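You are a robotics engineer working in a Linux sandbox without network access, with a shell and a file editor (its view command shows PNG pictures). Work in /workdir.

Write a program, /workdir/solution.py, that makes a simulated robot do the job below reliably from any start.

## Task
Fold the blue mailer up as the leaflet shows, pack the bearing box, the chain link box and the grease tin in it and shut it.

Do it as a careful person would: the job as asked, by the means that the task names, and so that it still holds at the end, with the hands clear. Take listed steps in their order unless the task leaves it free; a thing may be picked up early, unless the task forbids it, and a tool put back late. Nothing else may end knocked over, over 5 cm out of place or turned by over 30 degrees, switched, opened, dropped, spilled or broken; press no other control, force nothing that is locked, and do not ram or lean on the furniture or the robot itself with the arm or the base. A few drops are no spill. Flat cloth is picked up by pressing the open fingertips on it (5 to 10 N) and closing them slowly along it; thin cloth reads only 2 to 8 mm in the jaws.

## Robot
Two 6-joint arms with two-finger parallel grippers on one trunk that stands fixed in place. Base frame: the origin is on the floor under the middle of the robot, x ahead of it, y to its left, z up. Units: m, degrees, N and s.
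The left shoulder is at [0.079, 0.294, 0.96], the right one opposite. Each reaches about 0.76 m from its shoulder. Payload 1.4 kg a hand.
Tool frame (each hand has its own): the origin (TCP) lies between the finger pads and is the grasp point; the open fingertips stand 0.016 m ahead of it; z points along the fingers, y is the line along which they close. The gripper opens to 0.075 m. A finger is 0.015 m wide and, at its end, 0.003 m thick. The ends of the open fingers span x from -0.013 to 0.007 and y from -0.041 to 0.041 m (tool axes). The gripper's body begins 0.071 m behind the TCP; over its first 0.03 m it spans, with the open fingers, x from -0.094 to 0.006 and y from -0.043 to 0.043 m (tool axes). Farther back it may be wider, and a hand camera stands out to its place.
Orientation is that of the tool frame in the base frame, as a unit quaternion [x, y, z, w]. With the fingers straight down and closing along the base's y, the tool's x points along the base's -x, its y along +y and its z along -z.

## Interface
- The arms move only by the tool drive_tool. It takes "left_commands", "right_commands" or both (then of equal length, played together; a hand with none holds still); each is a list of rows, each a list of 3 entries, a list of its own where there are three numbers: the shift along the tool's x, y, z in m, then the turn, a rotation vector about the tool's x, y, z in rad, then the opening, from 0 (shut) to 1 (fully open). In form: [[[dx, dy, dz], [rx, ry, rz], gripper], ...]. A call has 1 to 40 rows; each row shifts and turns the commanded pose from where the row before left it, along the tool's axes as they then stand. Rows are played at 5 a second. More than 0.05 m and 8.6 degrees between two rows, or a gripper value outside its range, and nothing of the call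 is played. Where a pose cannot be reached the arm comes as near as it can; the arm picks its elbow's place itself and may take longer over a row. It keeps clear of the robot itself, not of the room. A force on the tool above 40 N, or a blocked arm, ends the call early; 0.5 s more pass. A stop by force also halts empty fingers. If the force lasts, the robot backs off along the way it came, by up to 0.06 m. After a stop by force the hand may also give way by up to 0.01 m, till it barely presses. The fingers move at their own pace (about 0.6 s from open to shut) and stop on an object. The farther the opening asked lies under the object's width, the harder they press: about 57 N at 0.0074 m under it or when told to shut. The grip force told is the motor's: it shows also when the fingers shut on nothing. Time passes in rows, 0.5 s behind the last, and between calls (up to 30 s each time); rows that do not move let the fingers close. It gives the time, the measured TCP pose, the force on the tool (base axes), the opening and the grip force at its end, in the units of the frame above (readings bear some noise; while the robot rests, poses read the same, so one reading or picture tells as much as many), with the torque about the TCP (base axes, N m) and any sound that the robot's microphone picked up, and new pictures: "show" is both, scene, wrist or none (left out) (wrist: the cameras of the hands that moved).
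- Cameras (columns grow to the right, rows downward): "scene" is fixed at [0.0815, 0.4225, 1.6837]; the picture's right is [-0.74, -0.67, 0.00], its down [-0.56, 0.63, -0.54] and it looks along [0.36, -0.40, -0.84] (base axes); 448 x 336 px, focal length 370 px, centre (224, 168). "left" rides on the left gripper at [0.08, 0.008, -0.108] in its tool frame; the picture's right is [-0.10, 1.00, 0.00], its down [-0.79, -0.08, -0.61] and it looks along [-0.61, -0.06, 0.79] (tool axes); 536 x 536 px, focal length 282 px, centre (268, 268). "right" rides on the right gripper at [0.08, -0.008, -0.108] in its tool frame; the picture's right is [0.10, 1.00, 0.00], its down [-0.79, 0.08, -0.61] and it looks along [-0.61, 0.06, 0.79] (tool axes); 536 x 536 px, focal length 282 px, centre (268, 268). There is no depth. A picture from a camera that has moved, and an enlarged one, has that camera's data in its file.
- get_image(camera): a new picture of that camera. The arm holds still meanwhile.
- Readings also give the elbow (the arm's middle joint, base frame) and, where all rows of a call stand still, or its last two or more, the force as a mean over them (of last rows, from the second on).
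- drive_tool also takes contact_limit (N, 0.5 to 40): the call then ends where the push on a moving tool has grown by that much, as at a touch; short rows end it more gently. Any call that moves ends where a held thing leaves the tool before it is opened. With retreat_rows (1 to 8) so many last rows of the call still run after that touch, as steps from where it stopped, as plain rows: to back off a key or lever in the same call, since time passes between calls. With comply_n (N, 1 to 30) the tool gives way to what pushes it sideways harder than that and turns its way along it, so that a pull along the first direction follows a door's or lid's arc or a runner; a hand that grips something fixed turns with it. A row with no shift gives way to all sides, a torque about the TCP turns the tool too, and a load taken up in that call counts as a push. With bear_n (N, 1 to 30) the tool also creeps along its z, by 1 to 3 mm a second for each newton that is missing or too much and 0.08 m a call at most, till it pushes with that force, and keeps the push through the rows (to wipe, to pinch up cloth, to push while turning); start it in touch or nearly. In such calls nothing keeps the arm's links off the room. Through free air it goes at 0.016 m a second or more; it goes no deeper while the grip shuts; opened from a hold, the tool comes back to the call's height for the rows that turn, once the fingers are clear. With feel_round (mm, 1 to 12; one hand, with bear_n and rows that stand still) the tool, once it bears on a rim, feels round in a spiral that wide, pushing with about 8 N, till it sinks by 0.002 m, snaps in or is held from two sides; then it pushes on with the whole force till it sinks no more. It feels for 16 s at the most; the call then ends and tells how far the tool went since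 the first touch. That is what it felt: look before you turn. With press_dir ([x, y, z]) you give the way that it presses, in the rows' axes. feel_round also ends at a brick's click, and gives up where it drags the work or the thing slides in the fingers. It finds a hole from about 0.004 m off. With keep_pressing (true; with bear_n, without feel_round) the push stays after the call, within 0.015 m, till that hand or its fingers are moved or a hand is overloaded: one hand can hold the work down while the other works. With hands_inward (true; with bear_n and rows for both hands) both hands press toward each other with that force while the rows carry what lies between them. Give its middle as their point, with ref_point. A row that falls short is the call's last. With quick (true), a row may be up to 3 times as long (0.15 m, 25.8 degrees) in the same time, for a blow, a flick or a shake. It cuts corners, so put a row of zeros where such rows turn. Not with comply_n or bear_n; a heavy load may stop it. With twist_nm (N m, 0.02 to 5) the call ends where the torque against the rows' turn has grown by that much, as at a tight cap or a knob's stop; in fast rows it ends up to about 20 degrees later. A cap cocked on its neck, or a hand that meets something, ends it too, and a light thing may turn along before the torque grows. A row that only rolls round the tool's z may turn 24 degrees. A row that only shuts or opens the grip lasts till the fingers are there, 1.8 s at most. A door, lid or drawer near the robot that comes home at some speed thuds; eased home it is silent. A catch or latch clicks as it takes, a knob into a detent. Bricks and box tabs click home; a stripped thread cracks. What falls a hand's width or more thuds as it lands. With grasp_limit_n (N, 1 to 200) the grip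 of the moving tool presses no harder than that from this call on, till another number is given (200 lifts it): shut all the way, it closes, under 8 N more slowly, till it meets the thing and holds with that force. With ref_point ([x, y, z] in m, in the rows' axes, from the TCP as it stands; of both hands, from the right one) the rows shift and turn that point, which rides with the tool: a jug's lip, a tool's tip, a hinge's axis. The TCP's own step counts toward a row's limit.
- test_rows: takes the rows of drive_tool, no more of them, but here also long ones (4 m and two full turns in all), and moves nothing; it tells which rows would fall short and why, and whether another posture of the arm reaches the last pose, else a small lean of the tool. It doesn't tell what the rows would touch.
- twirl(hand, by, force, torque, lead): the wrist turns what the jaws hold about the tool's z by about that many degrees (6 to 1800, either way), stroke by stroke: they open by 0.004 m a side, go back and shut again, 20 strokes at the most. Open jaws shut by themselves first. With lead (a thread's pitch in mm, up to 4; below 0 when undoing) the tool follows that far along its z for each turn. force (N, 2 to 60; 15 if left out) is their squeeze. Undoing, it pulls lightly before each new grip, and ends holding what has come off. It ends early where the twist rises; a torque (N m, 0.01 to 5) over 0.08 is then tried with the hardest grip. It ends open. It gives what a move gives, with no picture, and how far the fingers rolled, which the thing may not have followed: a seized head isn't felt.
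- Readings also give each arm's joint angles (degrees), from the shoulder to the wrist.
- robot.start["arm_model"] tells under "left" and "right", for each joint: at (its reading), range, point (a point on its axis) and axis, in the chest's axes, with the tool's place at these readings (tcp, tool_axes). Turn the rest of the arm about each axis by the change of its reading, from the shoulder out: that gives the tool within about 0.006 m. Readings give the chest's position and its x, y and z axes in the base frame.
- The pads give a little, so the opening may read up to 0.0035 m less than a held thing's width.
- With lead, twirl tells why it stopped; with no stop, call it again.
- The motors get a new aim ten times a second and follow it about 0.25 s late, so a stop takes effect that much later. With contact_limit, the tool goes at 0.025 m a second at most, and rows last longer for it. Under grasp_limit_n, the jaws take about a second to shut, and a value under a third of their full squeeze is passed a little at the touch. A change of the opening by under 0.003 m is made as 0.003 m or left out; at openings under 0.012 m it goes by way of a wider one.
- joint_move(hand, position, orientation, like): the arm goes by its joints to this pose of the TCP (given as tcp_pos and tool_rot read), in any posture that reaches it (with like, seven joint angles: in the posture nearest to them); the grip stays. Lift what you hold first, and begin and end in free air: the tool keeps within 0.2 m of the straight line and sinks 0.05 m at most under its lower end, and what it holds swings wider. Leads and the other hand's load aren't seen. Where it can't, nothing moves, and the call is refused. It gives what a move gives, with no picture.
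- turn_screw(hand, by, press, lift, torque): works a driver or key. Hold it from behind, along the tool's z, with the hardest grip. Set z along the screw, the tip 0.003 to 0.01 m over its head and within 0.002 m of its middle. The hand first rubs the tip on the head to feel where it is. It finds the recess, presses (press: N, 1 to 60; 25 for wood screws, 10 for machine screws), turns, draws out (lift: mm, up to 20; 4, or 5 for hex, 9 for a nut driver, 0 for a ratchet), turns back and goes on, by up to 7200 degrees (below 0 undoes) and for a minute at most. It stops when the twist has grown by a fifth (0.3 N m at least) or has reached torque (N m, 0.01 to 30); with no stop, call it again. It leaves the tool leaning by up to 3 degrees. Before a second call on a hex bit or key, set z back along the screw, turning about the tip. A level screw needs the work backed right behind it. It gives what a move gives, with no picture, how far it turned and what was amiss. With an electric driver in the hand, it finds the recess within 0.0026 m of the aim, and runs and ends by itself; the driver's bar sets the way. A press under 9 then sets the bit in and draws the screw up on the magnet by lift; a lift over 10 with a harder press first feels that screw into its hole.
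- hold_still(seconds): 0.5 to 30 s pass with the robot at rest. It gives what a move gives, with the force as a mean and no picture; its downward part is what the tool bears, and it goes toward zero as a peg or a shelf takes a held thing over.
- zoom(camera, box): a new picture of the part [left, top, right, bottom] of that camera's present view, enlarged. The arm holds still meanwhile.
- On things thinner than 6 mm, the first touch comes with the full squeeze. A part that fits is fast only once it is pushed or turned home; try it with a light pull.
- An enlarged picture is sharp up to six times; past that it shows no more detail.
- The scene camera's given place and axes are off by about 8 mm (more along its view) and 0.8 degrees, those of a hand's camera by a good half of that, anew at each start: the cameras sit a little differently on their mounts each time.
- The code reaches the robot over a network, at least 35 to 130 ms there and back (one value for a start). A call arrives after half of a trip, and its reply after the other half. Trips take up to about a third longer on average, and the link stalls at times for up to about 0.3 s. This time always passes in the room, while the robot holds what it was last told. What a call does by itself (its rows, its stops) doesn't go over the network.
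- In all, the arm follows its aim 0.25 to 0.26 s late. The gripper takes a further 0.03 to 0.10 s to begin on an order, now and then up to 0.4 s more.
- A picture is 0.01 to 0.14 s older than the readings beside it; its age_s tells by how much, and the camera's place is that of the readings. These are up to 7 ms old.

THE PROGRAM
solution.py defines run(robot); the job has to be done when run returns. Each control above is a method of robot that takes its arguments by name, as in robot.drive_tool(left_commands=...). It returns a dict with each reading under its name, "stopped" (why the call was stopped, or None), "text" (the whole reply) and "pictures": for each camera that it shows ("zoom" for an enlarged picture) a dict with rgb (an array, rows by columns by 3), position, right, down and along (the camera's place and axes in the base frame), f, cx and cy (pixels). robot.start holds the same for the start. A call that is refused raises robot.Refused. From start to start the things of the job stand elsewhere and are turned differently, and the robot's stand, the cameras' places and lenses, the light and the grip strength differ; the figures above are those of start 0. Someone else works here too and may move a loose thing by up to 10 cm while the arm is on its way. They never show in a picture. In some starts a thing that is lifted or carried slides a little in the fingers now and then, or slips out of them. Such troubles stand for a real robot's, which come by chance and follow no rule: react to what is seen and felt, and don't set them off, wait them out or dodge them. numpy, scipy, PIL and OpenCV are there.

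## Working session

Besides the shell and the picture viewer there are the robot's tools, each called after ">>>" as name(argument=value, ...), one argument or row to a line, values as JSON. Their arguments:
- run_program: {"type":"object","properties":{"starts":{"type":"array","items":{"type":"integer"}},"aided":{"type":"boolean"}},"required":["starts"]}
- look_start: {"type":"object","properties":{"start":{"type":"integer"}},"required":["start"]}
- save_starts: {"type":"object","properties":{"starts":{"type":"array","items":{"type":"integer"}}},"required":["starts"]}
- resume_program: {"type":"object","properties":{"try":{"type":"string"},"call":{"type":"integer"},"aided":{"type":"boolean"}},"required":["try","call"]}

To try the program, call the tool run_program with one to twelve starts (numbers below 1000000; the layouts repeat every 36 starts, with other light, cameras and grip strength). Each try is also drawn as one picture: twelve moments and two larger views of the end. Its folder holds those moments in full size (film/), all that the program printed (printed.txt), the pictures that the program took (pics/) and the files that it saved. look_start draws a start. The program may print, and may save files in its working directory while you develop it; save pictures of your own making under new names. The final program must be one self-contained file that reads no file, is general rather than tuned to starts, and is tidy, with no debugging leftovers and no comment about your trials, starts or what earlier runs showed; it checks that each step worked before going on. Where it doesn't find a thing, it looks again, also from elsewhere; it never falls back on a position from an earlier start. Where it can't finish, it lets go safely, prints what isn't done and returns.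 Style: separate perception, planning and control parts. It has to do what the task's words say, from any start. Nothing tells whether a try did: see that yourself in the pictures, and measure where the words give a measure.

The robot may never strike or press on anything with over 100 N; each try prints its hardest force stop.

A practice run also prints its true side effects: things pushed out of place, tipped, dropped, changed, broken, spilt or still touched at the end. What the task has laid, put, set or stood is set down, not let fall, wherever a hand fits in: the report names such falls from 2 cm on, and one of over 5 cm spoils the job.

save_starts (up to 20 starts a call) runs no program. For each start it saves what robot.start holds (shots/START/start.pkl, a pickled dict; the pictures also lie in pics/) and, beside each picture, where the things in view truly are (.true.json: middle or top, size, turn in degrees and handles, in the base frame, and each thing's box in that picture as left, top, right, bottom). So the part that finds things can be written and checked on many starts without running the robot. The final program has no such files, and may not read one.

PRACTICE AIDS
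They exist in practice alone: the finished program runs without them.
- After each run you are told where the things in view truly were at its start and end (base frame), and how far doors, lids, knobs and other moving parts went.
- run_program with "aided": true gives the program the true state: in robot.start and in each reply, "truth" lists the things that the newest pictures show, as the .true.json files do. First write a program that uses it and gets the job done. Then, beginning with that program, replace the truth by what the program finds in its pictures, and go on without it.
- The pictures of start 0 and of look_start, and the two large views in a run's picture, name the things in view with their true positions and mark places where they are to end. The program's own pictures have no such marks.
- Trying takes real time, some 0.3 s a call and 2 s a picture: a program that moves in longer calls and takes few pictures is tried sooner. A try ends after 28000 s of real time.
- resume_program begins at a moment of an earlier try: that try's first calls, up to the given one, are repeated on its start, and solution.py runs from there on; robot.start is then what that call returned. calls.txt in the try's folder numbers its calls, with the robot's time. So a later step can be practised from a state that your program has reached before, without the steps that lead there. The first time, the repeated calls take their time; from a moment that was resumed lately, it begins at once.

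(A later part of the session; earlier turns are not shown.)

```bash
cd /workdir; ls dev; wc -l dev/[a-w]_*.py; cat dev/mk.sh; cat dev/z1.py dev/z4.py
```

```text
a_base.py
b_model.py
b_spares.py
c_arm.py
d_see.py
d_spares.py
e_plan.py
e_strokes.py
e_tpack.py
e_ulid.py
f_ctl.py
g_job.py
g_kpack.py
g_llid.py
lib.sh
mk.sh
mont.py
old
show.sh
st.sh
sum.py
x_dev.py
z1.py
z2.py
z3.py
z4.py
z5.py
z6.py
z7.py
z8.py
   122 dev/a_base.py
   190 dev/b_model.py
    26 dev/b_spares.py
   152 dev/c_arm.py
   436 dev/d_see.py
    82 dev/d_spares.py
   272 dev/e_plan.py
   563 dev/e_strokes.py
    53 dev/e_tpack.py
   112 dev/e_ulid.py
   233 dev/f_ctl.py
   493 dev/g_job.py
   122 dev/g_kpack.py
    51 dev/g_llid.py
  2907 total
cd /workdir; cat dev/[a-w]_*.py dev/x_dev.py "$@" > solution.py; python3 -m py_compile solution.py
@around(Worker,'play')
def _(plain,job,hand,stroke,*parts):
    kind=stroke.design.func.__name__ if stroke.design else 'shut_stroke' if 'lid' in stroke.handled else ''
    if kind not in ('roll_stroke','seat_stroke','tuck_in_stroke','shut_stroke','tuck_bend_stroke'): return plain(job,hand,stroke,*parts)
    for name in parts or stroke.parts:
        steps=stroke.parts[name]
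        n=7 if (kind,name) in (('roll_stroke','sweep'),('tuck_in_stroke','work')) else 99
        for i in range(0,len(steps),n):
            s=copy(stroke); s.parts={name:steps[i:i+n]}; plain(job,hand,s,name); T=true_angles(job.body.robot); sd=side_of(hand)
            keys=[sided(k,sd) for k in ('outer','top','inner')]+['front','back'] if kind[:4] in 'rollseat' else ['lid','tuck','wing_left','wing_right','back']
            if name not in ('relax','approach','release'): log('     >',kind[:6],name,[round(v) for v in (steps[i:i+n][-1].bends or {}).values()],err(job.body,hand),'g%.1f/%.0f'%(1e3*job.body.gap(hand),job.body.reply[hand+'_finger_force']),'| T',*['%.0f'%T.get(k,-99) for k in keys])
Job.TRIES=3
@around(Body,'resync')
def _(plain,body,hand):
    a=body.arms[hand]; log('   resync',body.robot.n,hand,np.round(np.degrees(a.aim-a.q),1),'astray' if a.astray else ''); return plain(body,hand)
```

```bash
cd /workdir; rm -rf dev_103; cp -r dev dev_103; sh dev/mk.sh dev/z1.py dev/z4.py; grep -n "BUDGET" solution.py | head
```

```text
2915:BUDGET=[1000]
2926:            if s.made>BUDGET[0]: log('BUDGET'); raise SystemExit
```

>>> run_program(
  starts=[88,89,101,109,111,112,115,118,120,124,131,134],
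  aided=true,
)

```text
start 88: the program ran to its end; ended at 1824 s after 603 calls; force stops 0; side effects: none; picture: runs/107_start88/film.png
truly, at the start (base frame, m): blue mailer middle [0.449, 0.155, 0.741], turned -86.0 degrees; bearing box middle [0.422, -0.147, 0.752], turned -22.0 degrees; blue mailer inside top [0.453, 0.155, 0.743], turned -86.0 degrees; chain link box middle [0.389, -0.214, 0.752], turned -29.0 degrees; grease tin middle [0.358, -0.278, 0.753], turned -26.0 degrees; spares tray middle [0.389, -0.214, 0.745], turned -26.0 degrees; blue mailer front wall middle [0.361, 0.149, 0.741], turned to 0.0 degrees (shut 90.0, open 0.0); blue mailer right front ear middle [0.369, 0.035, 0.741], turned to -0.0 degrees (shut 90.0, open 0.0); blue mailer right inner wall middle [0.461, -0.039, 0.741], turned to 0.0 degrees (shut 90.0, open 0.0); blue mailer right wall top middle [0.459, -0.005, 0.741], turned to 0.0 degrees (shut 90.0, open 0.0); blue mailer left front ear middle [0.355, 0.264, 0.741], turned to -0.0 degrees (shut 90.0, open 0.0); blue mailer right outer wall middle [0.456, 0.03, 0.741], turned to -0.0 degrees (shut 90.0, open 0.0); mailer leaflet middle [0.629, -0.219, 0.873], turned -89.0 degrees; blue mailer left outer wall middle [0.441, 0.279, 0.741], turned to -0.0 degrees (shut 90.0, open 0.0); blue mailer left wall top middle [0.439, 0.314, 0.741], turned to 0.0 degrees (shut 90.0, open 0.0); blue mailer right back ear middle [0.542, 0.045, 0.741], turned to 0.0 degrees (shut 90.0, open 0.0)
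truly, at the end (base frame, m): blue mailer middle [0.396, 0.117, 0.741], turned -112.0 degrees; spares tray middle [0.389, -0.214, 0.745], turned -26.0 degrees; blue mailer left wall top middle [0.43, 0.2, 0.805], turned to 82.2 degrees (shut 90.0, open 0.0); blue mailer left front ear middle [0.4, 0.212, 0.772], turned to 89.6 degrees (shut 90.0, open 0.0); mailer leaflet middle [0.629, -0.219, 0.873], turned -89.0 degrees; blue mailer left outer wall middle [0.431, 0.203, 0.773], turned to 89.6 degrees (shut 90.0, open 0.0); blue mailer left lid wing middle [0.428, 0.192, 0.779], turned to 89.1 degrees (shut 90.0, open 0.0); blue mailer left inner wall middle [0.428, 0.197, 0.774], turned to 97.1 degrees (shut 90.0, open 0.0); blue mailer right wall top middle [0.362, 0.033, 0.805], turned to 80.7 degrees (shut 90.0, open 0.0); blue mailer front wall middle [0.343, 0.138, 0.773], turned to 89.3 degrees (shut 90.0, open 0.0); blue mailer tuck flap middle [0.346, 0.137, 0.772], turned to 88.3 degrees (shut 90.0, open 0.0); blue mailer right outer wall middle [0.36, 0.03, 0.773], turned to 89.6 degrees (shut 90.0, open 0.0); blue mailer right inner wall middle [0.363, 0.037, 0.775], turned to 98.6 degrees (shut 90.0, open 0.0); blue mailer lid middle [0.396, 0.116, 0.802], turned to 91.3 degrees (shut 90.0, open 0.0); blue mailer right lid wing middle [0.366, 0.04, 0.779], turned to 90.7 degrees (shut 90.0, open 0.0)
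truly, parts that move: blue mailer front wall turns from 90 (shut) to 0 (open) degrees: 0 at the start, 0 to 152.9 on the way, 89.3 at the end; blue mailer right front ear turns from 90 (shut) to 0 (open) degrees: -0 at the start, -40.6 to 166.1 on the way, 89.5 at the end; blue mailer right inner wall turns from 90 (shut) to 0 (open) degrees: 0 at the start, -0.6 to 109.2 on the way, 98.6 at the end; blue mailer right wall top turns from 90 (shut) to 0 (open) degrees: 0 at the start, -0.6 to 95 on the way, 80.7 at the end; blue mailer left front ear turns from 90 (shut) to 0 (open) degrees: -0 at the start, -43.2 to 169.8 on the way, 89.6 at the end; blue mailer right outer wall turns from 90 (shut) to 0 (open) degrees: -0 at the start, -2.9 to 90.4 on the way, 89.6 at the end; blue mailer left outer wall turns from 90 (shut) to 0 (open) degrees: -0 at the start, -0 to 90.4 on the way, 89.6 at the end; blue mailer left wall top turns from 90 (shut) to 0 (open) degrees: 0 at the start, -0.2 to 99.5 on the way, 82.2 at the end

start 89: the program ran to its end; ended at 1542 s after 563 calls; force stops 0; side effects: none; picture: runs/107_start89/film.png
truly, at the start (base frame, m): blue mailer middle [0.39, 0.183, 0.741], turned -97.0 degrees; bearing box middle [0.356, -0.188, 0.752], turned 121.0 degrees; blue mailer inside top [0.394, 0.182, 0.743], turned -97.0 degrees; chain link box middle [0.422, -0.155, 0.752], turned 114.0 degrees; grease tin middle [0.486, -0.123, 0.753], turned 117.0 degrees; blue mailer front wall middle [0.303, 0.194, 0.741], turned to 0.0 degrees (shut 90.0, open 0.0); blue mailer right outer wall middle [0.374, 0.059, 0.741], turned to 0.0 degrees (shut 90.0, open 0.0); spares tray middle [0.422, -0.155, 0.745], turned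 117.0 degrees; blue mailer right front ear middle [0.289, 0.08, 0.741], turned to -0.0 degrees (shut 90.0, open 0.0); blue mailer back wall middle [0.478, 0.172, 0.741], turned to -0.0 degrees (shut 90.0, open 0.0); blue mailer right inner wall middle [0.365, -0.009, 0.741], turned to 0.0 degrees (shut 90.0, open 0.0); blue mailer left front ear middle [0.319, 0.308, 0.741], turned to -0.0 degrees (shut 90.0, open 0.0); blue mailer left outer wall middle [0.406, 0.307, 0.741], turned to -0.0 degrees (shut 90.0, open 0.0); blue mailer right wall top middle [0.369, 0.024, 0.741], turned to 0.0 degrees (shut 90.0, open 0.0); blue mailer right back ear middle [0.461, 0.058, 0.741], turned to 0.0 degrees (shut 90.0, open 0.0); blue mailer left back ear middle [0.491, 0.286, 0.741], turned to 0.0 degrees (shut 90.0, open 0.0)
truly, at the end (base frame, m): blue mailer middle [0.392, 0.124, 0.741], turned -110.0 degrees; spares tray middle [0.422, -0.155, 0.745], turned 117.0 degrees; blue mailer left wall top middle [0.423, 0.209, 0.805], turned to 81.7 degrees (shut 90.0, open 0.0); blue mailer left front ear middle [0.393, 0.22, 0.772], turned to 89.5 degrees (shut 90.0, open 0.0); blue mailer left outer wall middle [0.424, 0.212, 0.773], turned to 89.6 degrees (shut 90.0, open 0.0); blue mailer left lid wing middle [0.421, 0.201, 0.779], turned to 89.3 degrees (shut 90.0, open 0.0); blue mailer left inner wall middle [0.421, 0.206, 0.774], turned to 97.6 degrees (shut 90.0, open 0.0); blue mailer front wall middle [0.338, 0.144, 0.773], turned to 89.3 degrees (shut 90.0, open 0.0); blue mailer tuck flap middle [0.341, 0.143, 0.772], turned to 88.3 degrees (shut 90.0, open 0.0); blue mailer lid middle [0.392, 0.124, 0.802], turned to 91.2 degrees (shut 90.0, open 0.0);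 blue mailer right wall top middle [0.361, 0.04, 0.805], turned to 81.4 degrees (shut 90.0, open 0.0); blue mailer right outer wall middle [0.36, 0.037, 0.773], turned to 89.6 degrees (shut 90.0, open 0.0); blue mailer right inner wall middle [0.362, 0.043, 0.775], turned to 97.8 degrees (shut 90.0, open 0.0); blue mailer right lid wing middle [0.365, 0.047, 0.779], turned to 90.0 degrees (shut 90.0, open 0.0); mailer leaflet middle [0.687, -0.169, 0.873], turned -91.0 degrees; blue mailer back wall middle [0.444, 0.105, 0.773], turned to 91.0 degrees (shut 90.0, open 0.0)
truly, parts that move: blue mailer front wall turns from 90 (shut) to 0 (open) degrees: 0 at the start, 0 to 149.1 on the way, 89.3 at the end; blue mailer right outer wall turns from 90 (shut) to 0 (open) degrees: 0 at the start, -2.4 to 90.4 on the way, 89.6 at the end; blue mailer right front ear turns from 90 (shut) to 0 (open) degrees: -0 at the start, -27.9 to 165.9 on the way, 89.5 at the end; blue mailer back wall turns from 90 (shut) to 0 (open) degrees: -0 at the start, -0 to 91.2 on the way, 91 at the end; blue mailer right inner wall turns from 90 (shut) to 0 (open) degrees: 0 at the start, -0.6 to 110 on the way, 97.8 at the end; blue mailer left front ear turns from 90 (shut) to 0 (open) degrees: -0 at the start, -30.1 to 169.6 on the way, 89.5 at the end; blue mailer left outer wall turns from 90 (shut) to 0 (open) degrees: -0 at the start, -0 to 90.4 on the way, 89.6 at the end; blue mailer right wall top turns from 90 (shut) to 0 (open) degrees: 0 at the start, -0.5 to 94.1 on the way, 81.4 at the end

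start 101: the program ran to its end; ended at 1717 s after 612 calls; force stops 0; side effects: none; picture: runs/107_start101/film.png
truly, at the start (base frame, m): blue mailer middle [0.475, 0.181, 0.741], turned -86.0 degrees; bearing box middle [0.357, -0.168, 0.752], turned 92.0 degrees; blue mailer inside top [0.479, 0.181, 0.743], turned -86.0 degrees; chain link box middle [0.431, -0.171, 0.752], turned 85.0 degrees; grease tin middle [0.503, -0.173, 0.753], turned 88.0 degrees; blue mailer right front ear middle [0.396, 0.061, 0.741], turned to -0.0 degrees (shut 90.0, open 0.0); blue mailer front wall middle [0.388, 0.175, 0.741], turned to 0.0 degrees (shut 90.0, open 0.0); blue mailer left front ear middle [0.382, 0.29, 0.741], turned to -0.0 degrees (shut 90.0, open 0.0); blue mailer right outer wall middle [0.483, 0.056, 0.741], turned to -0.0 degrees (shut 90.0, open 0.0); blue mailer right wall top middle [0.485, 0.021, 0.741], turned to 0.0 degrees (shut 90.0, open 0.0); blue mailer right inner wall middle [0.488, -0.013, 0.741], turned to 0.0 degrees (shut 90.0, open 0.0); spares tray middle [0.431, -0.171, 0.745], turned 88.0 degrees; blue mailer left outer wall middle [0.467, 0.306, 0.741], turned to -0.0 degrees (shut 90.0, open 0.0); blue mailer left wall top middle [0.465, 0.34, 0.741], turned to 0.0 degrees (shut 90.0, open 0.0); blue mailer right back ear middle [0.569, 0.072, 0.741], turned to 0.0 degrees (shut 90.0, open 0.0); blue mailer back wall middle [0.563, 0.187, 0.741], turned to -0.0 degrees (shut 90.0, open 0.0)
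truly, at the end (base frame, m): blue mailer middle [0.369, 0.122, 0.741], turned -110.0 degrees; spares tray middle [0.431, -0.171, 0.745], turned 88.0 degrees; blue mailer left wall top middle [0.399, 0.206, 0.805], turned to 80.6 degrees (shut 90.0, open 0.0); blue mailer left front ear middle [0.369, 0.217, 0.772], turned to 89.5 degrees (shut 90.0, open 0.0); blue mailer left outer wall middle [0.4, 0.209, 0.773], turned to 89.6 degrees (shut 90.0, open 0.0); blue mailer left lid wing middle [0.398, 0.199, 0.779], turned to 89.1 degrees (shut 90.0, open 0.0); blue mailer left inner wall middle [0.398, 0.203, 0.775], turned to 98.6 degrees (shut 90.0, open 0.0); blue mailer front wall middle [0.315, 0.141, 0.773], turned to 89.4 degrees (shut 90.0, open 0.0); blue mailer right wall top middle [0.338, 0.037, 0.805], turned to 80.8 degrees (shut 90.0, open 0.0); blue mailer tuck flap middle [0.318, 0.14, 0.772], turned to 88.3 degrees (shut 90.0, open 0.0); blue mailer lid middle [0.369, 0.121, 0.802], turned to 91.3 degrees (shut 90.0, open 0.0); mailer leaflet middle [0.677, -0.21, 0.873], turned -90.0 degrees; blue mailer right outer wall middle [0.337, 0.034, 0.773], turned to 89.6 degrees (shut 90.0, open 0.0); blue mailer right inner wall middle [0.339, 0.04, 0.775], turned to 98.5 degrees (shut 90.0, open 0.0); blue mailer right lid wing middle [0.342, 0.045, 0.779], turned to 92.1 degrees (shut 90.0, open 0.0)
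truly, parts that move: blue mailer right front ear turns from 90 (shut) to 0 (open) degrees: -0 at the start, -32.1 to 171.9 on the way, 89.5 at the end; blue mailer front wall turns from 90 (shut) to 0 (open) degrees: 0 at the start, 0 to 150.4 on the way, 89.4 at the end; blue mailer left front ear turns from 90 (shut) to 0 (open) degrees: -0 at the start, -35.2 to 166.9 on the way, 89.5 at the end; blue mailer right outer wall turns from 90 (shut) to 0 (open) degrees: -0 at the start, -2.2 to 90.6 on the way, 89.6 at the end; blue mailer right wall top turns from 90 (shut) to 0 (open) degrees: 0 at the start, -0.7 to 96.7 on the way, 80.8 at the end; blue mailer right inner wall turns from 90 (shut) to 0 (open) degrees: 0 at the start, -0.7 to 112 on the way, 98.5 at the end; blue mailer left outer wall turns from 90 (shut) to 0 (open) degrees: -0 at the start, -0 to 90.4 on the way, 89.6 at the end; blue mailer left wall top turns from 90 (shut) to 0 (open) degrees: 0 at the start, -0.3 to 99.5 on the way, 80.6 at the end

start 109: the program ran to its end; ended at 1555 s after 517 calls; force stops 1, the hardest at 41 N; side effects: none; picture: runs/107_start109/film.png
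truly, at the start (base frame, m): blue mailer middle [0.384, 0.147, 0.741], turned -64.0 degrees; bearing box middle [0.428, -0.185, 0.752], turned -17.0 degrees; blue mailer inside top [0.388, 0.149, 0.743], turned -64.0 degrees; chain link box middle [0.401, -0.254, 0.752], turned -24.0 degrees; grease tin middle [0.375, -0.321, 0.753], turned -21.0 degrees; blue mailer front wall middle [0.306, 0.108, 0.741], turned to 0.0 degrees (shut 90.0, open 0.0); blue mailer right front ear middle [0.357, 0.006, 0.741], turned to -0.0 degrees (shut 90.0, open 0.0); blue mailer left front ear middle [0.256, 0.212, 0.741], turned to -0.0 degrees (shut 90.0, open 0.0); spares tray middle [0.401, -0.254, 0.745], turned -21.0 degrees; blue mailer right outer wall middle [0.439, 0.035, 0.741], turned to -0.0 degrees (shut 90.0, open 0.0); blue mailer right wall top middle [0.455, 0.003, 0.741], turned to 0.0 degrees (shut 90.0, open 0.0); blue mailer left outer wall middle [0.33, 0.259, 0.741], turned to -0.0 degrees (shut 90.0, open 0.0); blue mailer right inner wall middle [0.47, -0.027, 0.741], turned to 0.0 degrees (shut 90.0, open 0.0); blue mailer back wall middle [0.464, 0.186, 0.741], turned to -0.0 degrees (shut 90.0, open 0.0); blue mailer left wall top middle [0.314, 0.291, 0.741], turned to 0.0 degrees (shut 90.0, open 0.0); blue mailer right back ear middle [0.513, 0.082, 0.741], turned to 0.0 degrees (shut 90.0, open 0.0)
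truly, at the end (base frame, m): blue mailer middle [0.387, 0.126, 0.741], turned -110.0 degrees; spares tray middle [0.402, -0.255, 0.745], turned -21.0 degrees; blue mailer left wall top middle [0.418, 0.21, 0.805], turned to 80.6 degrees (shut 90.0, open 0.0); blue mailer left front ear middle [0.388, 0.221, 0.772], turned to 89.5 degrees (shut 90.0, open 0.0); blue mailer left outer wall middle [0.419, 0.214, 0.773], turned to 89.6 degrees (shut 90.0, open 0.0); blue mailer left lid wing middle [0.416, 0.202, 0.779], turned to 90.9 degrees (shut 90.0, open 0.0); blue mailer left inner wall middle [0.417, 0.207, 0.775], turned to 98.7 degrees (shut 90.0, open 0.0); mailer leaflet middle [0.64, -0.275, 0.873], turned -93.0 degrees; blue mailer front wall middle [0.334, 0.145, 0.773], turned to 89.4 degrees (shut 90.0, open 0.0); blue mailer tuck flap middle [0.337, 0.144, 0.773], turned to 88.5 degrees (shut 90.0, open 0.0); blue mailer lid middle [0.388, 0.125, 0.803], turned to 91.1 degrees (shut 90.0, open 0.0); blue mailer right wall top middle [0.357, 0.041, 0.805], turned to 80.2 degrees (shut 90.0, open 0.0); blue mailer right outer wall middle [0.356, 0.038, 0.773], turned to 89.6 degrees (shut 90.0, open 0.0); blue mailer right inner wall middle [0.358, 0.044, 0.775], turned to 99.1 degrees (shut 90.0, open 0.0); blue mailer right front ear middle [0.327, 0.052, 0.772], turned to 89.5 degrees (shut 90.0, open 0.0)
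truly, parts that move: blue mailer front wall turns from 90 (shut) to 0 (open) degrees: 0 at the start, 0 to 151.6 on the way, 89.4 at the end; blue mailer right front ear turns from 90 (shut) to 0 (open) degrees: -0 at the start, -36 to 167.4 on the way, 89.5 at the end; blue mailer left front ear turns from 90 (shut) to 0 (open) degrees: -0 at the start, -39 to 171.7 on the way, 89.5 at the end; blue mailer right outer wall turns from 90 (shut) to 0 (open) degrees: -0 at the start, -3.7 to 90.4 on the way, 89.6 at the end; blue mailer right wall top turns from 90 (shut) to 0 (open) degrees: 0 at the start, -0.7 to 98.6 on the way, 80.2 at the end; blue mailer left outer wall turns from 90 (shut) to 0 (open) degrees: -0 at the start, -0 to 90.4 on the way, 89.6 at the end; blue mailer right inner wall turns from 90 (shut) to 0 (open) degrees: 0 at the start, -0.8 to 111.4 on the way, 99.1 at the end; blue mailer back wall turns from 90 (shut) to 0 (open) degrees: -0 at the start, -0 to 91.2 on the way, 90.9 at the end

start 111: the program ran to its end; ended at 1645 s after 565 calls; force stops 0; side effects: none; picture: runs/107_start111/film.png
truly, at the start (base frame, m): blue mailer middle [0.465, 0.179, 0.741], turned -71.0 degrees; bearing box middle [0.524, -0.175, 0.752], turned -86.0 degrees; blue mailer inside top [0.469, 0.181, 0.743], turned -71.0 degrees; chain link box middle [0.45, -0.175, 0.752], turned -93.0 degrees; grease tin middle [0.378, -0.175, 0.753], turned -90.0 degrees; blue mailer front wall middle [0.382, 0.151, 0.741], turned to 0.0 degrees (shut 90.0, open 0.0); blue mailer left front ear middle [0.346, 0.26, 0.741], turned to -0.0 degrees (shut 90.0, open 0.0); blue mailer right front ear middle [0.42, 0.043, 0.741],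 turned to -0.0 degrees (shut 90.0, open 0.0); blue mailer left outer wall middle [0.425, 0.298, 0.741], turned to -0.0 degrees (shut 90.0, open 0.0); blue mailer right outer wall middle [0.505, 0.061, 0.741], turned to -0.0 degrees (shut 90.0, open 0.0); blue mailer left wall top middle [0.413, 0.331, 0.741], turned to 0.0 degrees (shut 90.0, open 0.0); blue mailer right wall top middle [0.517, 0.028, 0.741], turned to 0.0 degrees (shut 90.0, open 0.0); blue mailer back wall middle [0.548, 0.208, 0.741], turned to -0.0 degrees (shut 90.0, open 0.0); blue mailer left inner wall middle [0.402, 0.363, 0.741], turned to 0.0 degrees (shut 90.0, open 0.0); blue mailer right inner wall middle [0.528, -0.004, 0.741], turned to 0.0 degrees (shut 90.0, open 0.0); blue mailer left back ear middle [0.51, 0.316, 0.741], turned to 0.0 degrees (shut 90.0, open 0.0)
truly, at the end (base frame, m): blue mailer middle [0.391, 0.114, 0.741], turned -110.0 degrees; spares tray middle [0.45, -0.175, 0.745], turned -90.0 degrees; blue mailer left wall top middle [0.422, 0.199, 0.805], turned to 82.1 degrees (shut 90.0, open 0.0); blue mailer left front ear middle [0.392, 0.21, 0.772], turned to 89.5 degrees (shut 90.0, open 0.0); blue mailer left outer wall middle [0.423, 0.202, 0.773], turned to 89.6 degrees (shut 90.0, open 0.0); blue mailer left lid wing middle [0.42, 0.191, 0.78], turned to 89.0 degrees (shut 90.0, open 0.0); blue mailer left inner wall middle [0.421, 0.195, 0.774], turned to 97.1 degrees (shut 90.0, open 0.0); blue mailer right wall top middle [0.36, 0.029, 0.805], turned to 80.9 degrees (shut 90.0, open 0.0); blue mailer front wall middle [0.338, 0.133, 0.773], turned to 89.3 degrees (shut 90.0, open 0.0); blue mailer tuck flap middle [0.341, 0.132, 0.773], turned to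 89.2 degrees (shut 90.0, open 0.0); blue mailer lid middle [0.392, 0.114, 0.803], turned to 90.5 degrees (shut 90.0, open 0.0); blue mailer right outer wall middle [0.359, 0.026, 0.773], turned to 89.6 degrees (shut 90.0, open 0.0); blue mailer right inner wall middle [0.362, 0.033, 0.775], turned to 98.4 degrees (shut 90.0, open 0.0); blue mailer right lid wing middle [0.364, 0.037, 0.78], turned to 91.4 degrees (shut 90.0, open 0.0); blue mailer right front ear middle [0.331, 0.04, 0.772], turned to 89.5 degrees (shut 90.0, open 0.0); mailer leaflet middle [0.697, -0.264, 0.873], turned -91.0 degrees
truly, parts that move: blue mailer front wall turns from 90 (shut) to 0 (open) degrees: 0 at the start, 0 to 148.7 on the way, 89.3 at the end; blue mailer left front ear turns from 90 (shut) to 0 (open) degrees: -0 at the start, -29.7 to 168.5 on the way, 89.5 at the end; blue mailer right front ear turns from 90 (shut) to 0 (open) degrees: -0 at the start, -27.6 to 167.3 on the way, 89.5 at the end; blue mailer left outer wall turns from 90 (shut) to 0 (open) degrees: -0 at the start, -0 to 90.4 on the way, 89.6 at the end; blue mailer right outer wall turns from 90 (shut) to 0 (open) degrees: -0 at the start, -3.3 to 90.5 on the way, 89.6 at the end; blue mailer left wall top turns from 90 (shut) to 0 (open) degrees: 0 at the start, -0.1 to 99.5 on the way, 82.1 at the end; blue mailer right wall top turns from 90 (shut) to 0 (open) degrees: 0 at the start, -0.6 to 98.6 on the way, 80.9 at the end; blue mailer back wall turns from 90 (shut) to 0 (open) degrees: -0 at the start, -0 to 150.5 on the way, 91.1 at the end

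start 112: the program ran to its end; ended at 1569 s after 543 calls; force stops 0; side effects: none; picture: runs/107_start112/film.png
truly, at the start (base frame, m): blue mailer middle [0.403, 0.069, 0.741], turned -65.0 degrees; bearing box middle [0.301, -0.398, 0.752], turned 149.0 degrees; blue mailer inside top [0.406, 0.07, 0.743], turned -65.0 degrees; chain link box middle [0.343, -0.338, 0.752], turned 142.0 degrees; grease tin middle [0.385, -0.279, 0.753], turned 145.0 degrees; blue mailer front wall middle [0.323, 0.031, 0.741], turned to 0.0 degrees (shut 90.0, open 0.0); spares tray middle [0.343, -0.338, 0.745], turned 145.0 degrees; blue mailer left front ear middle [0.275, 0.135, 0.741], turned to -0.0 degrees (shut 90.0, open 0.0); blue mailer right front ear middle [0.374, -0.072, 0.741], turned to -0.0 degrees (shut 90.0, open 0.0); blue mailer left outer wall middle [0.349, 0.182, 0.741], turned to -0.0 degrees (shut 90.0, open 0.0); blue mailer left wall top middle [0.334, 0.213, 0.741], turned to 0.0 degrees (shut 90.0, open 0.0); blue mailer right outer wall middle [0.456, -0.044, 0.741], turned to -0.0 degrees (shut 90.0, open 0.0); blue mailer left inner wall middle [0.32, 0.244, 0.741], turned to 0.0 degrees (shut 90.0, open 0.0); blue mailer back wall middle [0.482, 0.106, 0.741], turned to -0.0 degrees (shut 90.0, open 0.0); blue mailer right wall top middle [0.471, -0.076, 0.741], turned to 0.0 degrees (shut 90.0, open 0.0); blue mailer left back ear middle [0.432, 0.21, 0.741], turned to 0.0 degrees (shut 90.0, open 0.0)
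truly, at the end (base frame, m): blue mailer middle [0.402, 0.116, 0.741], turned -109.0 degrees; spares tray middle [0.343, -0.338, 0.745], turned 145.0 degrees; mailer leaflet middle [0.587, -0.35, 0.873], turned -89.0 degrees; blue mailer left wall top middle [0.431, 0.201, 0.805], turned to 80.0 degrees (shut 90.0, open 0.0); blue mailer left outer wall middle [0.433, 0.205, 0.773], turned to 89.6 degrees (shut 90.0, open 0.0); blue mailer left inner wall middle [0.43, 0.198, 0.775], turned to 99.3 degrees (shut 90.0, open 0.0); blue mailer left lid wing middle [0.429, 0.191, 0.779], turned to 95.9 degrees (shut 90.0, open 0.0); blue mailer front wall middle [0.348, 0.135, 0.773], turned to 89.4 degrees (shut 90.0, open 0.0); blue mailer tuck flap middle [0.351, 0.134, 0.772], turned to 88.1 degrees (shut 90.0, open 0.0); blue mailer right wall top middle [0.372, 0.031, 0.805], turned to 80.6 degrees (shut 90.0, open 0.0); blue mailer lid middle [0.402, 0.116, 0.802], turned to 91.5 degrees (shut 90.0, open 0.0); blue mailer right outer wall middle [0.371, 0.028, 0.773], turned to 89.6 degrees (shut 90.0, open 0.0); blue mailer right inner wall middle [0.373, 0.035, 0.775], turned to 98.7 degrees (shut 90.0, open 0.0); blue mailer right lid wing middle [0.376, 0.038, 0.779], turned to 90.0 degrees (shut 90.0, open 0.0)
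truly, parts that move: blue mailer front wall turns from 90 (shut) to 0 (open) degrees: 0 at the start, 0 to 149.5 on the way, 89.4 at the end; blue mailer left front ear turns from 90 (shut) to 0 (open) degrees: -0 at the start, -32.1 to 172 on the way, 89.5 at the end; blue mailer right front ear turns from 90 (shut) to 0 (open) degrees: -0 at the start, -29.1 to 169.9 on the way, 89.5 at the end; blue mailer left outer wall turns from 90 (shut) to 0 (open) degrees: -0 at the start, -0 to 90.4 on the way, 89.6 at the end; blue mailer left wall top turns from 90 (shut) to 0 (open) degrees: 0 at the start, -0.1 to 98.9 on the way, 80 at the end; blue mailer right outer wall turns from 90 (shut) to 0 (open) degrees: -0 at the start, -2.4 to 90.4 on the way, 89.6 at the end; blue mailer left inner wall turns from 90 (shut) to 0 (open) degrees: 0 at the start, 0 to 108 on the way, 99.3 at the end; blue mailer back wall turns from 90 (shut) to 0 (open) degrees: -0 at the start, -0 to 91.2 on the way, 90.8 at the end

start 115: the program ran to its end; ended at 2142 s after 754 calls; force stops 0; side effects: none; picture: runs/107_start115/film.png
truly, at the start (base frame, m): blue mailer middle [0.441, 0.249, 0.741], turned -84.0 degrees; bearing box middle [0.414, -0.063, 0.752], turned 6.0 degrees; blue mailer inside top [0.445, 0.249, 0.743], turned -84.0 degrees; chain link box middle [0.417, -0.137, 0.752], turned -1.0 degrees; grease tin middle [0.419, -0.209, 0.753], turned 2.0 degrees; blue mailer front wall middle [0.354, 0.239, 0.741], turned to 0.0 degrees (shut 90.0, open 0.0); blue mailer right front ear middle [0.367, 0.125, 0.741], turned to -0.0 degrees (shut 90.0, open 0.0); blue mailer left front ear middle [0.342, 0.354, 0.741], turned to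 -0.0 degrees (shut 90.0, open 0.0); blue mailer right outer wall middle [0.455, 0.124, 0.741], turned to -0.0 degrees (shut 90.0, open 0.0); blue mailer left outer wall middle [0.427, 0.373, 0.741], turned to -0.0 degrees (shut 90.0, open 0.0); blue mailer right wall top middle [0.458, 0.09, 0.741], turned to 0.0 degrees (shut 90.0, open 0.0); blue mailer back wall middle [0.529, 0.258, 0.741], turned to -0.0 degrees (shut 90.0, open 0.0); blue mailer left wall top middle [0.424, 0.408, 0.741], turned to 0.0 degrees (shut 90.0, open 0.0); blue mailer right inner wall middle [0.462, 0.056, 0.741], turned to 0.0 degrees (shut 90.0, open 0.0); blue mailer right back ear middle [0.54, 0.144, 0.741], turned to 0.0 degrees (shut 90.0, open 0.0); blue mailer left inner wall middle [0.42, 0.442, 0.741], turned to 0.0 degrees (shut 90.0, open 0.0)
truly, at the end (base frame, m): blue mailer middle [0.386, 0.117, 0.741], turned -111.0 degrees; spares tray middle [0.417, -0.137, 0.745], turned 2.0 degrees; blue mailer left wall top middle [0.418, 0.201, 0.805], turned to 80.9 degrees (shut 90.0, open 0.0); blue mailer left front ear middle [0.388, 0.213, 0.772], turned to 89.5 degrees (shut 90.0, open 0.0); blue mailer left outer wall middle [0.419, 0.204, 0.773], turned to 89.6 degrees (shut 90.0, open 0.0); blue mailer left lid wing middle [0.416, 0.194, 0.779], turned to 89.1 degrees (shut 90.0, open 0.0); blue mailer left inner wall middle [0.417, 0.198, 0.775], turned to 98.4 degrees (shut 90.0, open 0.0); blue mailer front wall middle [0.333, 0.137, 0.773], turned to 89.4 degrees (shut 90.0, open 0.0); blue mailer tuck flap middle [0.335, 0.136, 0.773], turned to 88.6 degrees (shut 90.0, open 0.0); blue mailer right wall top middle [0.353, 0.033, 0.805], turned to 81.5 degrees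 (shut 90.0, open 0.0); blue mailer lid middle [0.386, 0.117, 0.803], turned to 91.0 degrees (shut 90.0, open 0.0); mailer leaflet middle [0.633, -0.11, 0.873], turned -84.0 degrees; blue mailer right outer wall middle [0.352, 0.03, 0.773], turned to 89.6 degrees (shut 90.0, open 0.0); blue mailer right inner wall middle [0.355, 0.036, 0.775], turned to 97.8 degrees (shut 90.0, open 0.0); blue mailer right lid wing middle [0.358, 0.042, 0.779], turned to 95.8 degrees (shut 90.0, open 0.0)
truly, parts that move: blue mailer front wall turns from 90 (shut) to 0 (open) degrees: 0 at the start, 0 to 151.3 on the way, 89.4 at the end; blue mailer right front ear turns from 90 (shut) to 0 (open) degrees: -0 at the start, -35.1 to 169.2 on the way, 89.5 at the end; blue mailer left front ear turns from 90 (shut) to 0 (open) degrees: -0 at the start, -38 to 170 on the way, 89.5 at the end; blue mailer right outer wall turns from 90 (shut) to 0 (open) degrees: -0 at the start, -5.5 to 90.5 on the way, 89.6 at the end; blue mailer left outer wall turns from 90 (shut) to 0 (open) degrees: -0 at the start, -0 to 90.4 on the way, 89.6 at the end; blue mailer right wall top turns from 90 (shut) to 0 (open) degrees: 0 at the start, -0.8 to 98.2 on the way, 81.5 at the end; blue mailer back wall turns from 90 (shut) to 0 (open) degrees: -0 at the start, -0 to 150.4 on the way, 91 at the end; blue mailer left wall top turns from 90 (shut) to 0 (open) degrees: 0 at the start, -0.3 to 98.4 on the way, 80.9 at the end

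start 118: the program ran to its end; ended at 1674 s after 566 calls; force stops 0; side effects: none; picture: runs/107_start118/film.png
truly, at the start (base frame, m): blue mailer middle [0.481, 0.265, 0.741], turned -72.0 degrees; bearing box middle [0.403, -0.22, 0.752], turned 160.0 degrees; blue mailer inside top [0.485, 0.267, 0.743], turned -72.0 degrees; chain link box middle [0.433, -0.152, 0.752], turned 153.0 degrees; grease tin middle [0.462, -0.087, 0.753], turned 156.0 degrees; blue mailer front wall middle [0.397, 0.239, 0.741], turned to 0.0 degrees (shut 90.0, open 0.0); blue mailer left front ear middle [0.363, 0.348, 0.741], turned to -0.0 degrees (shut 90.0, open 0.0); blue mailer right front ear middle [0.434, 0.129, 0.741], turned to -0.0 degrees (shut 90.0, open 0.0); blue mailer left outer wall middle [0.442, 0.384, 0.741], turned to -0.0 degrees (shut 90.0, open 0.0); blue mailer right outer wall middle [0.519, 0.146, 0.741], turned to -0.0 degrees (shut 90.0, open 0.0); blue mailer left wall top middle [0.432, 0.418, 0.741], turned to 0.0 degrees (shut 90.0, open 0.0); blue mailer right wall top middle [0.53, 0.113, 0.741], turned to 0.0 degrees (shut 90.0, open 0.0); blue mailer left inner wall middle [0.421, 0.45, 0.741], turned to 0.0 degrees (shut 90.0, open 0.0); blue mailer back wall middle [0.565, 0.293, 0.741], turned to -0.0 degrees (shut 90.0, open 0.0); blue mailer right inner wall middle [0.54, 0.081, 0.741], turned to 0.0 degrees (shut 90.0, open 0.0); blue mailer left back ear middle [0.528, 0.401, 0.741], turned to 0.0 degrees (shut 90.0, open 0.0)
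truly, at the end (base frame, m): blue mailer middle [0.386, 0.12, 0.741], turned -110.0 degrees; spares tray middle [0.433, -0.153, 0.745], turned 156.0 degrees; blue mailer left wall top middle [0.417, 0.204, 0.805], turned to 80.2 degrees (shut 90.0, open 0.0); blue mailer left front ear middle [0.387, 0.215, 0.772], turned to 89.5 degrees (shut 90.0, open 0.0); blue mailer left outer wall middle [0.418, 0.207, 0.773], turned to 89.6 degrees (shut 90.0, open 0.0); blue mailer left lid wing middle [0.415, 0.196, 0.779], turned to 89.8 degrees (shut 90.0, open 0.0); blue mailer left inner wall middle [0.416, 0.201, 0.775], turned to 99.1 degrees (shut 90.0, open 0.0); blue mailer front wall middle [0.333, 0.139, 0.773], turned to 89.4 degrees (shut 90.0, open 0.0); blue mailer tuck flap middle [0.336, 0.138, 0.772], turned to 88.4 degrees (shut 90.0, open 0.0); blue mailer lid middle [0.387, 0.119, 0.803], turned to 91.2 degrees (shut 90.0, open 0.0); mailer leaflet middle [0.662, -0.21, 0.873], turned -92.0 degrees; blue mailer right wall top middle [0.355, 0.035, 0.805], turned to 80.9 degrees (shut 90.0, open 0.0); blue mailer right outer wall middle [0.354, 0.032, 0.773], turned to 89.6 degrees (shut 90.0, open 0.0); blue mailer right inner wall middle [0.356, 0.039, 0.775], turned to 98.4 degrees (shut 90.0, open 0.0); blue mailer back wall middle [0.439, 0.1, 0.773], turned to 90.9 degrees (shut 90.0, open 0.0)
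truly, parts that move: blue mailer front wall turns from 90 (shut) to 0 (open) degrees: 0 at the start, 0 to 149.5 on the way, 89.4 at the end; blue mailer left front ear turns from 90 (shut) to 0 (open) degrees: -0 at the start, -32 to 170.8 on the way, 89.5 at the end; blue mailer right front ear turns from 90 (shut) to 0 (open) degrees: -0 at the start, -29.2 to 165.5 on the way, 89.5 at the end; blue mailer left outer wall turns from 90 (shut) to 0 (open) degrees: -0 at the start, -0 to 90.4 on the way, 89.6 at the end; blue mailer right outer wall turns from 90 (shut) to 0 (open) degrees: -0 at the start, -2.1 to 90.5 on the way, 89.6 at the end; blue mailer left wall top turns from 90 (shut) to 0 (open) degrees: 0 at the start, -0.1 to 99.5 on the way, 80.2 at the end; blue mailer right wall top turns from 90 (shut) to 0 (open) degrees: 0 at the start, -0.7 to 95.5 on the way, 80.9 at the end; blue mailer left inner wall turns from 90 (shut) to 0 (open) degrees: 0 at the start, 0 to 107.9 on the way, 99.1 at the end

start 120: the program ran to its end; ended at 1337 s after 446 calls; force stops 0; side effects: none; picture: runs/107_start120/film.png
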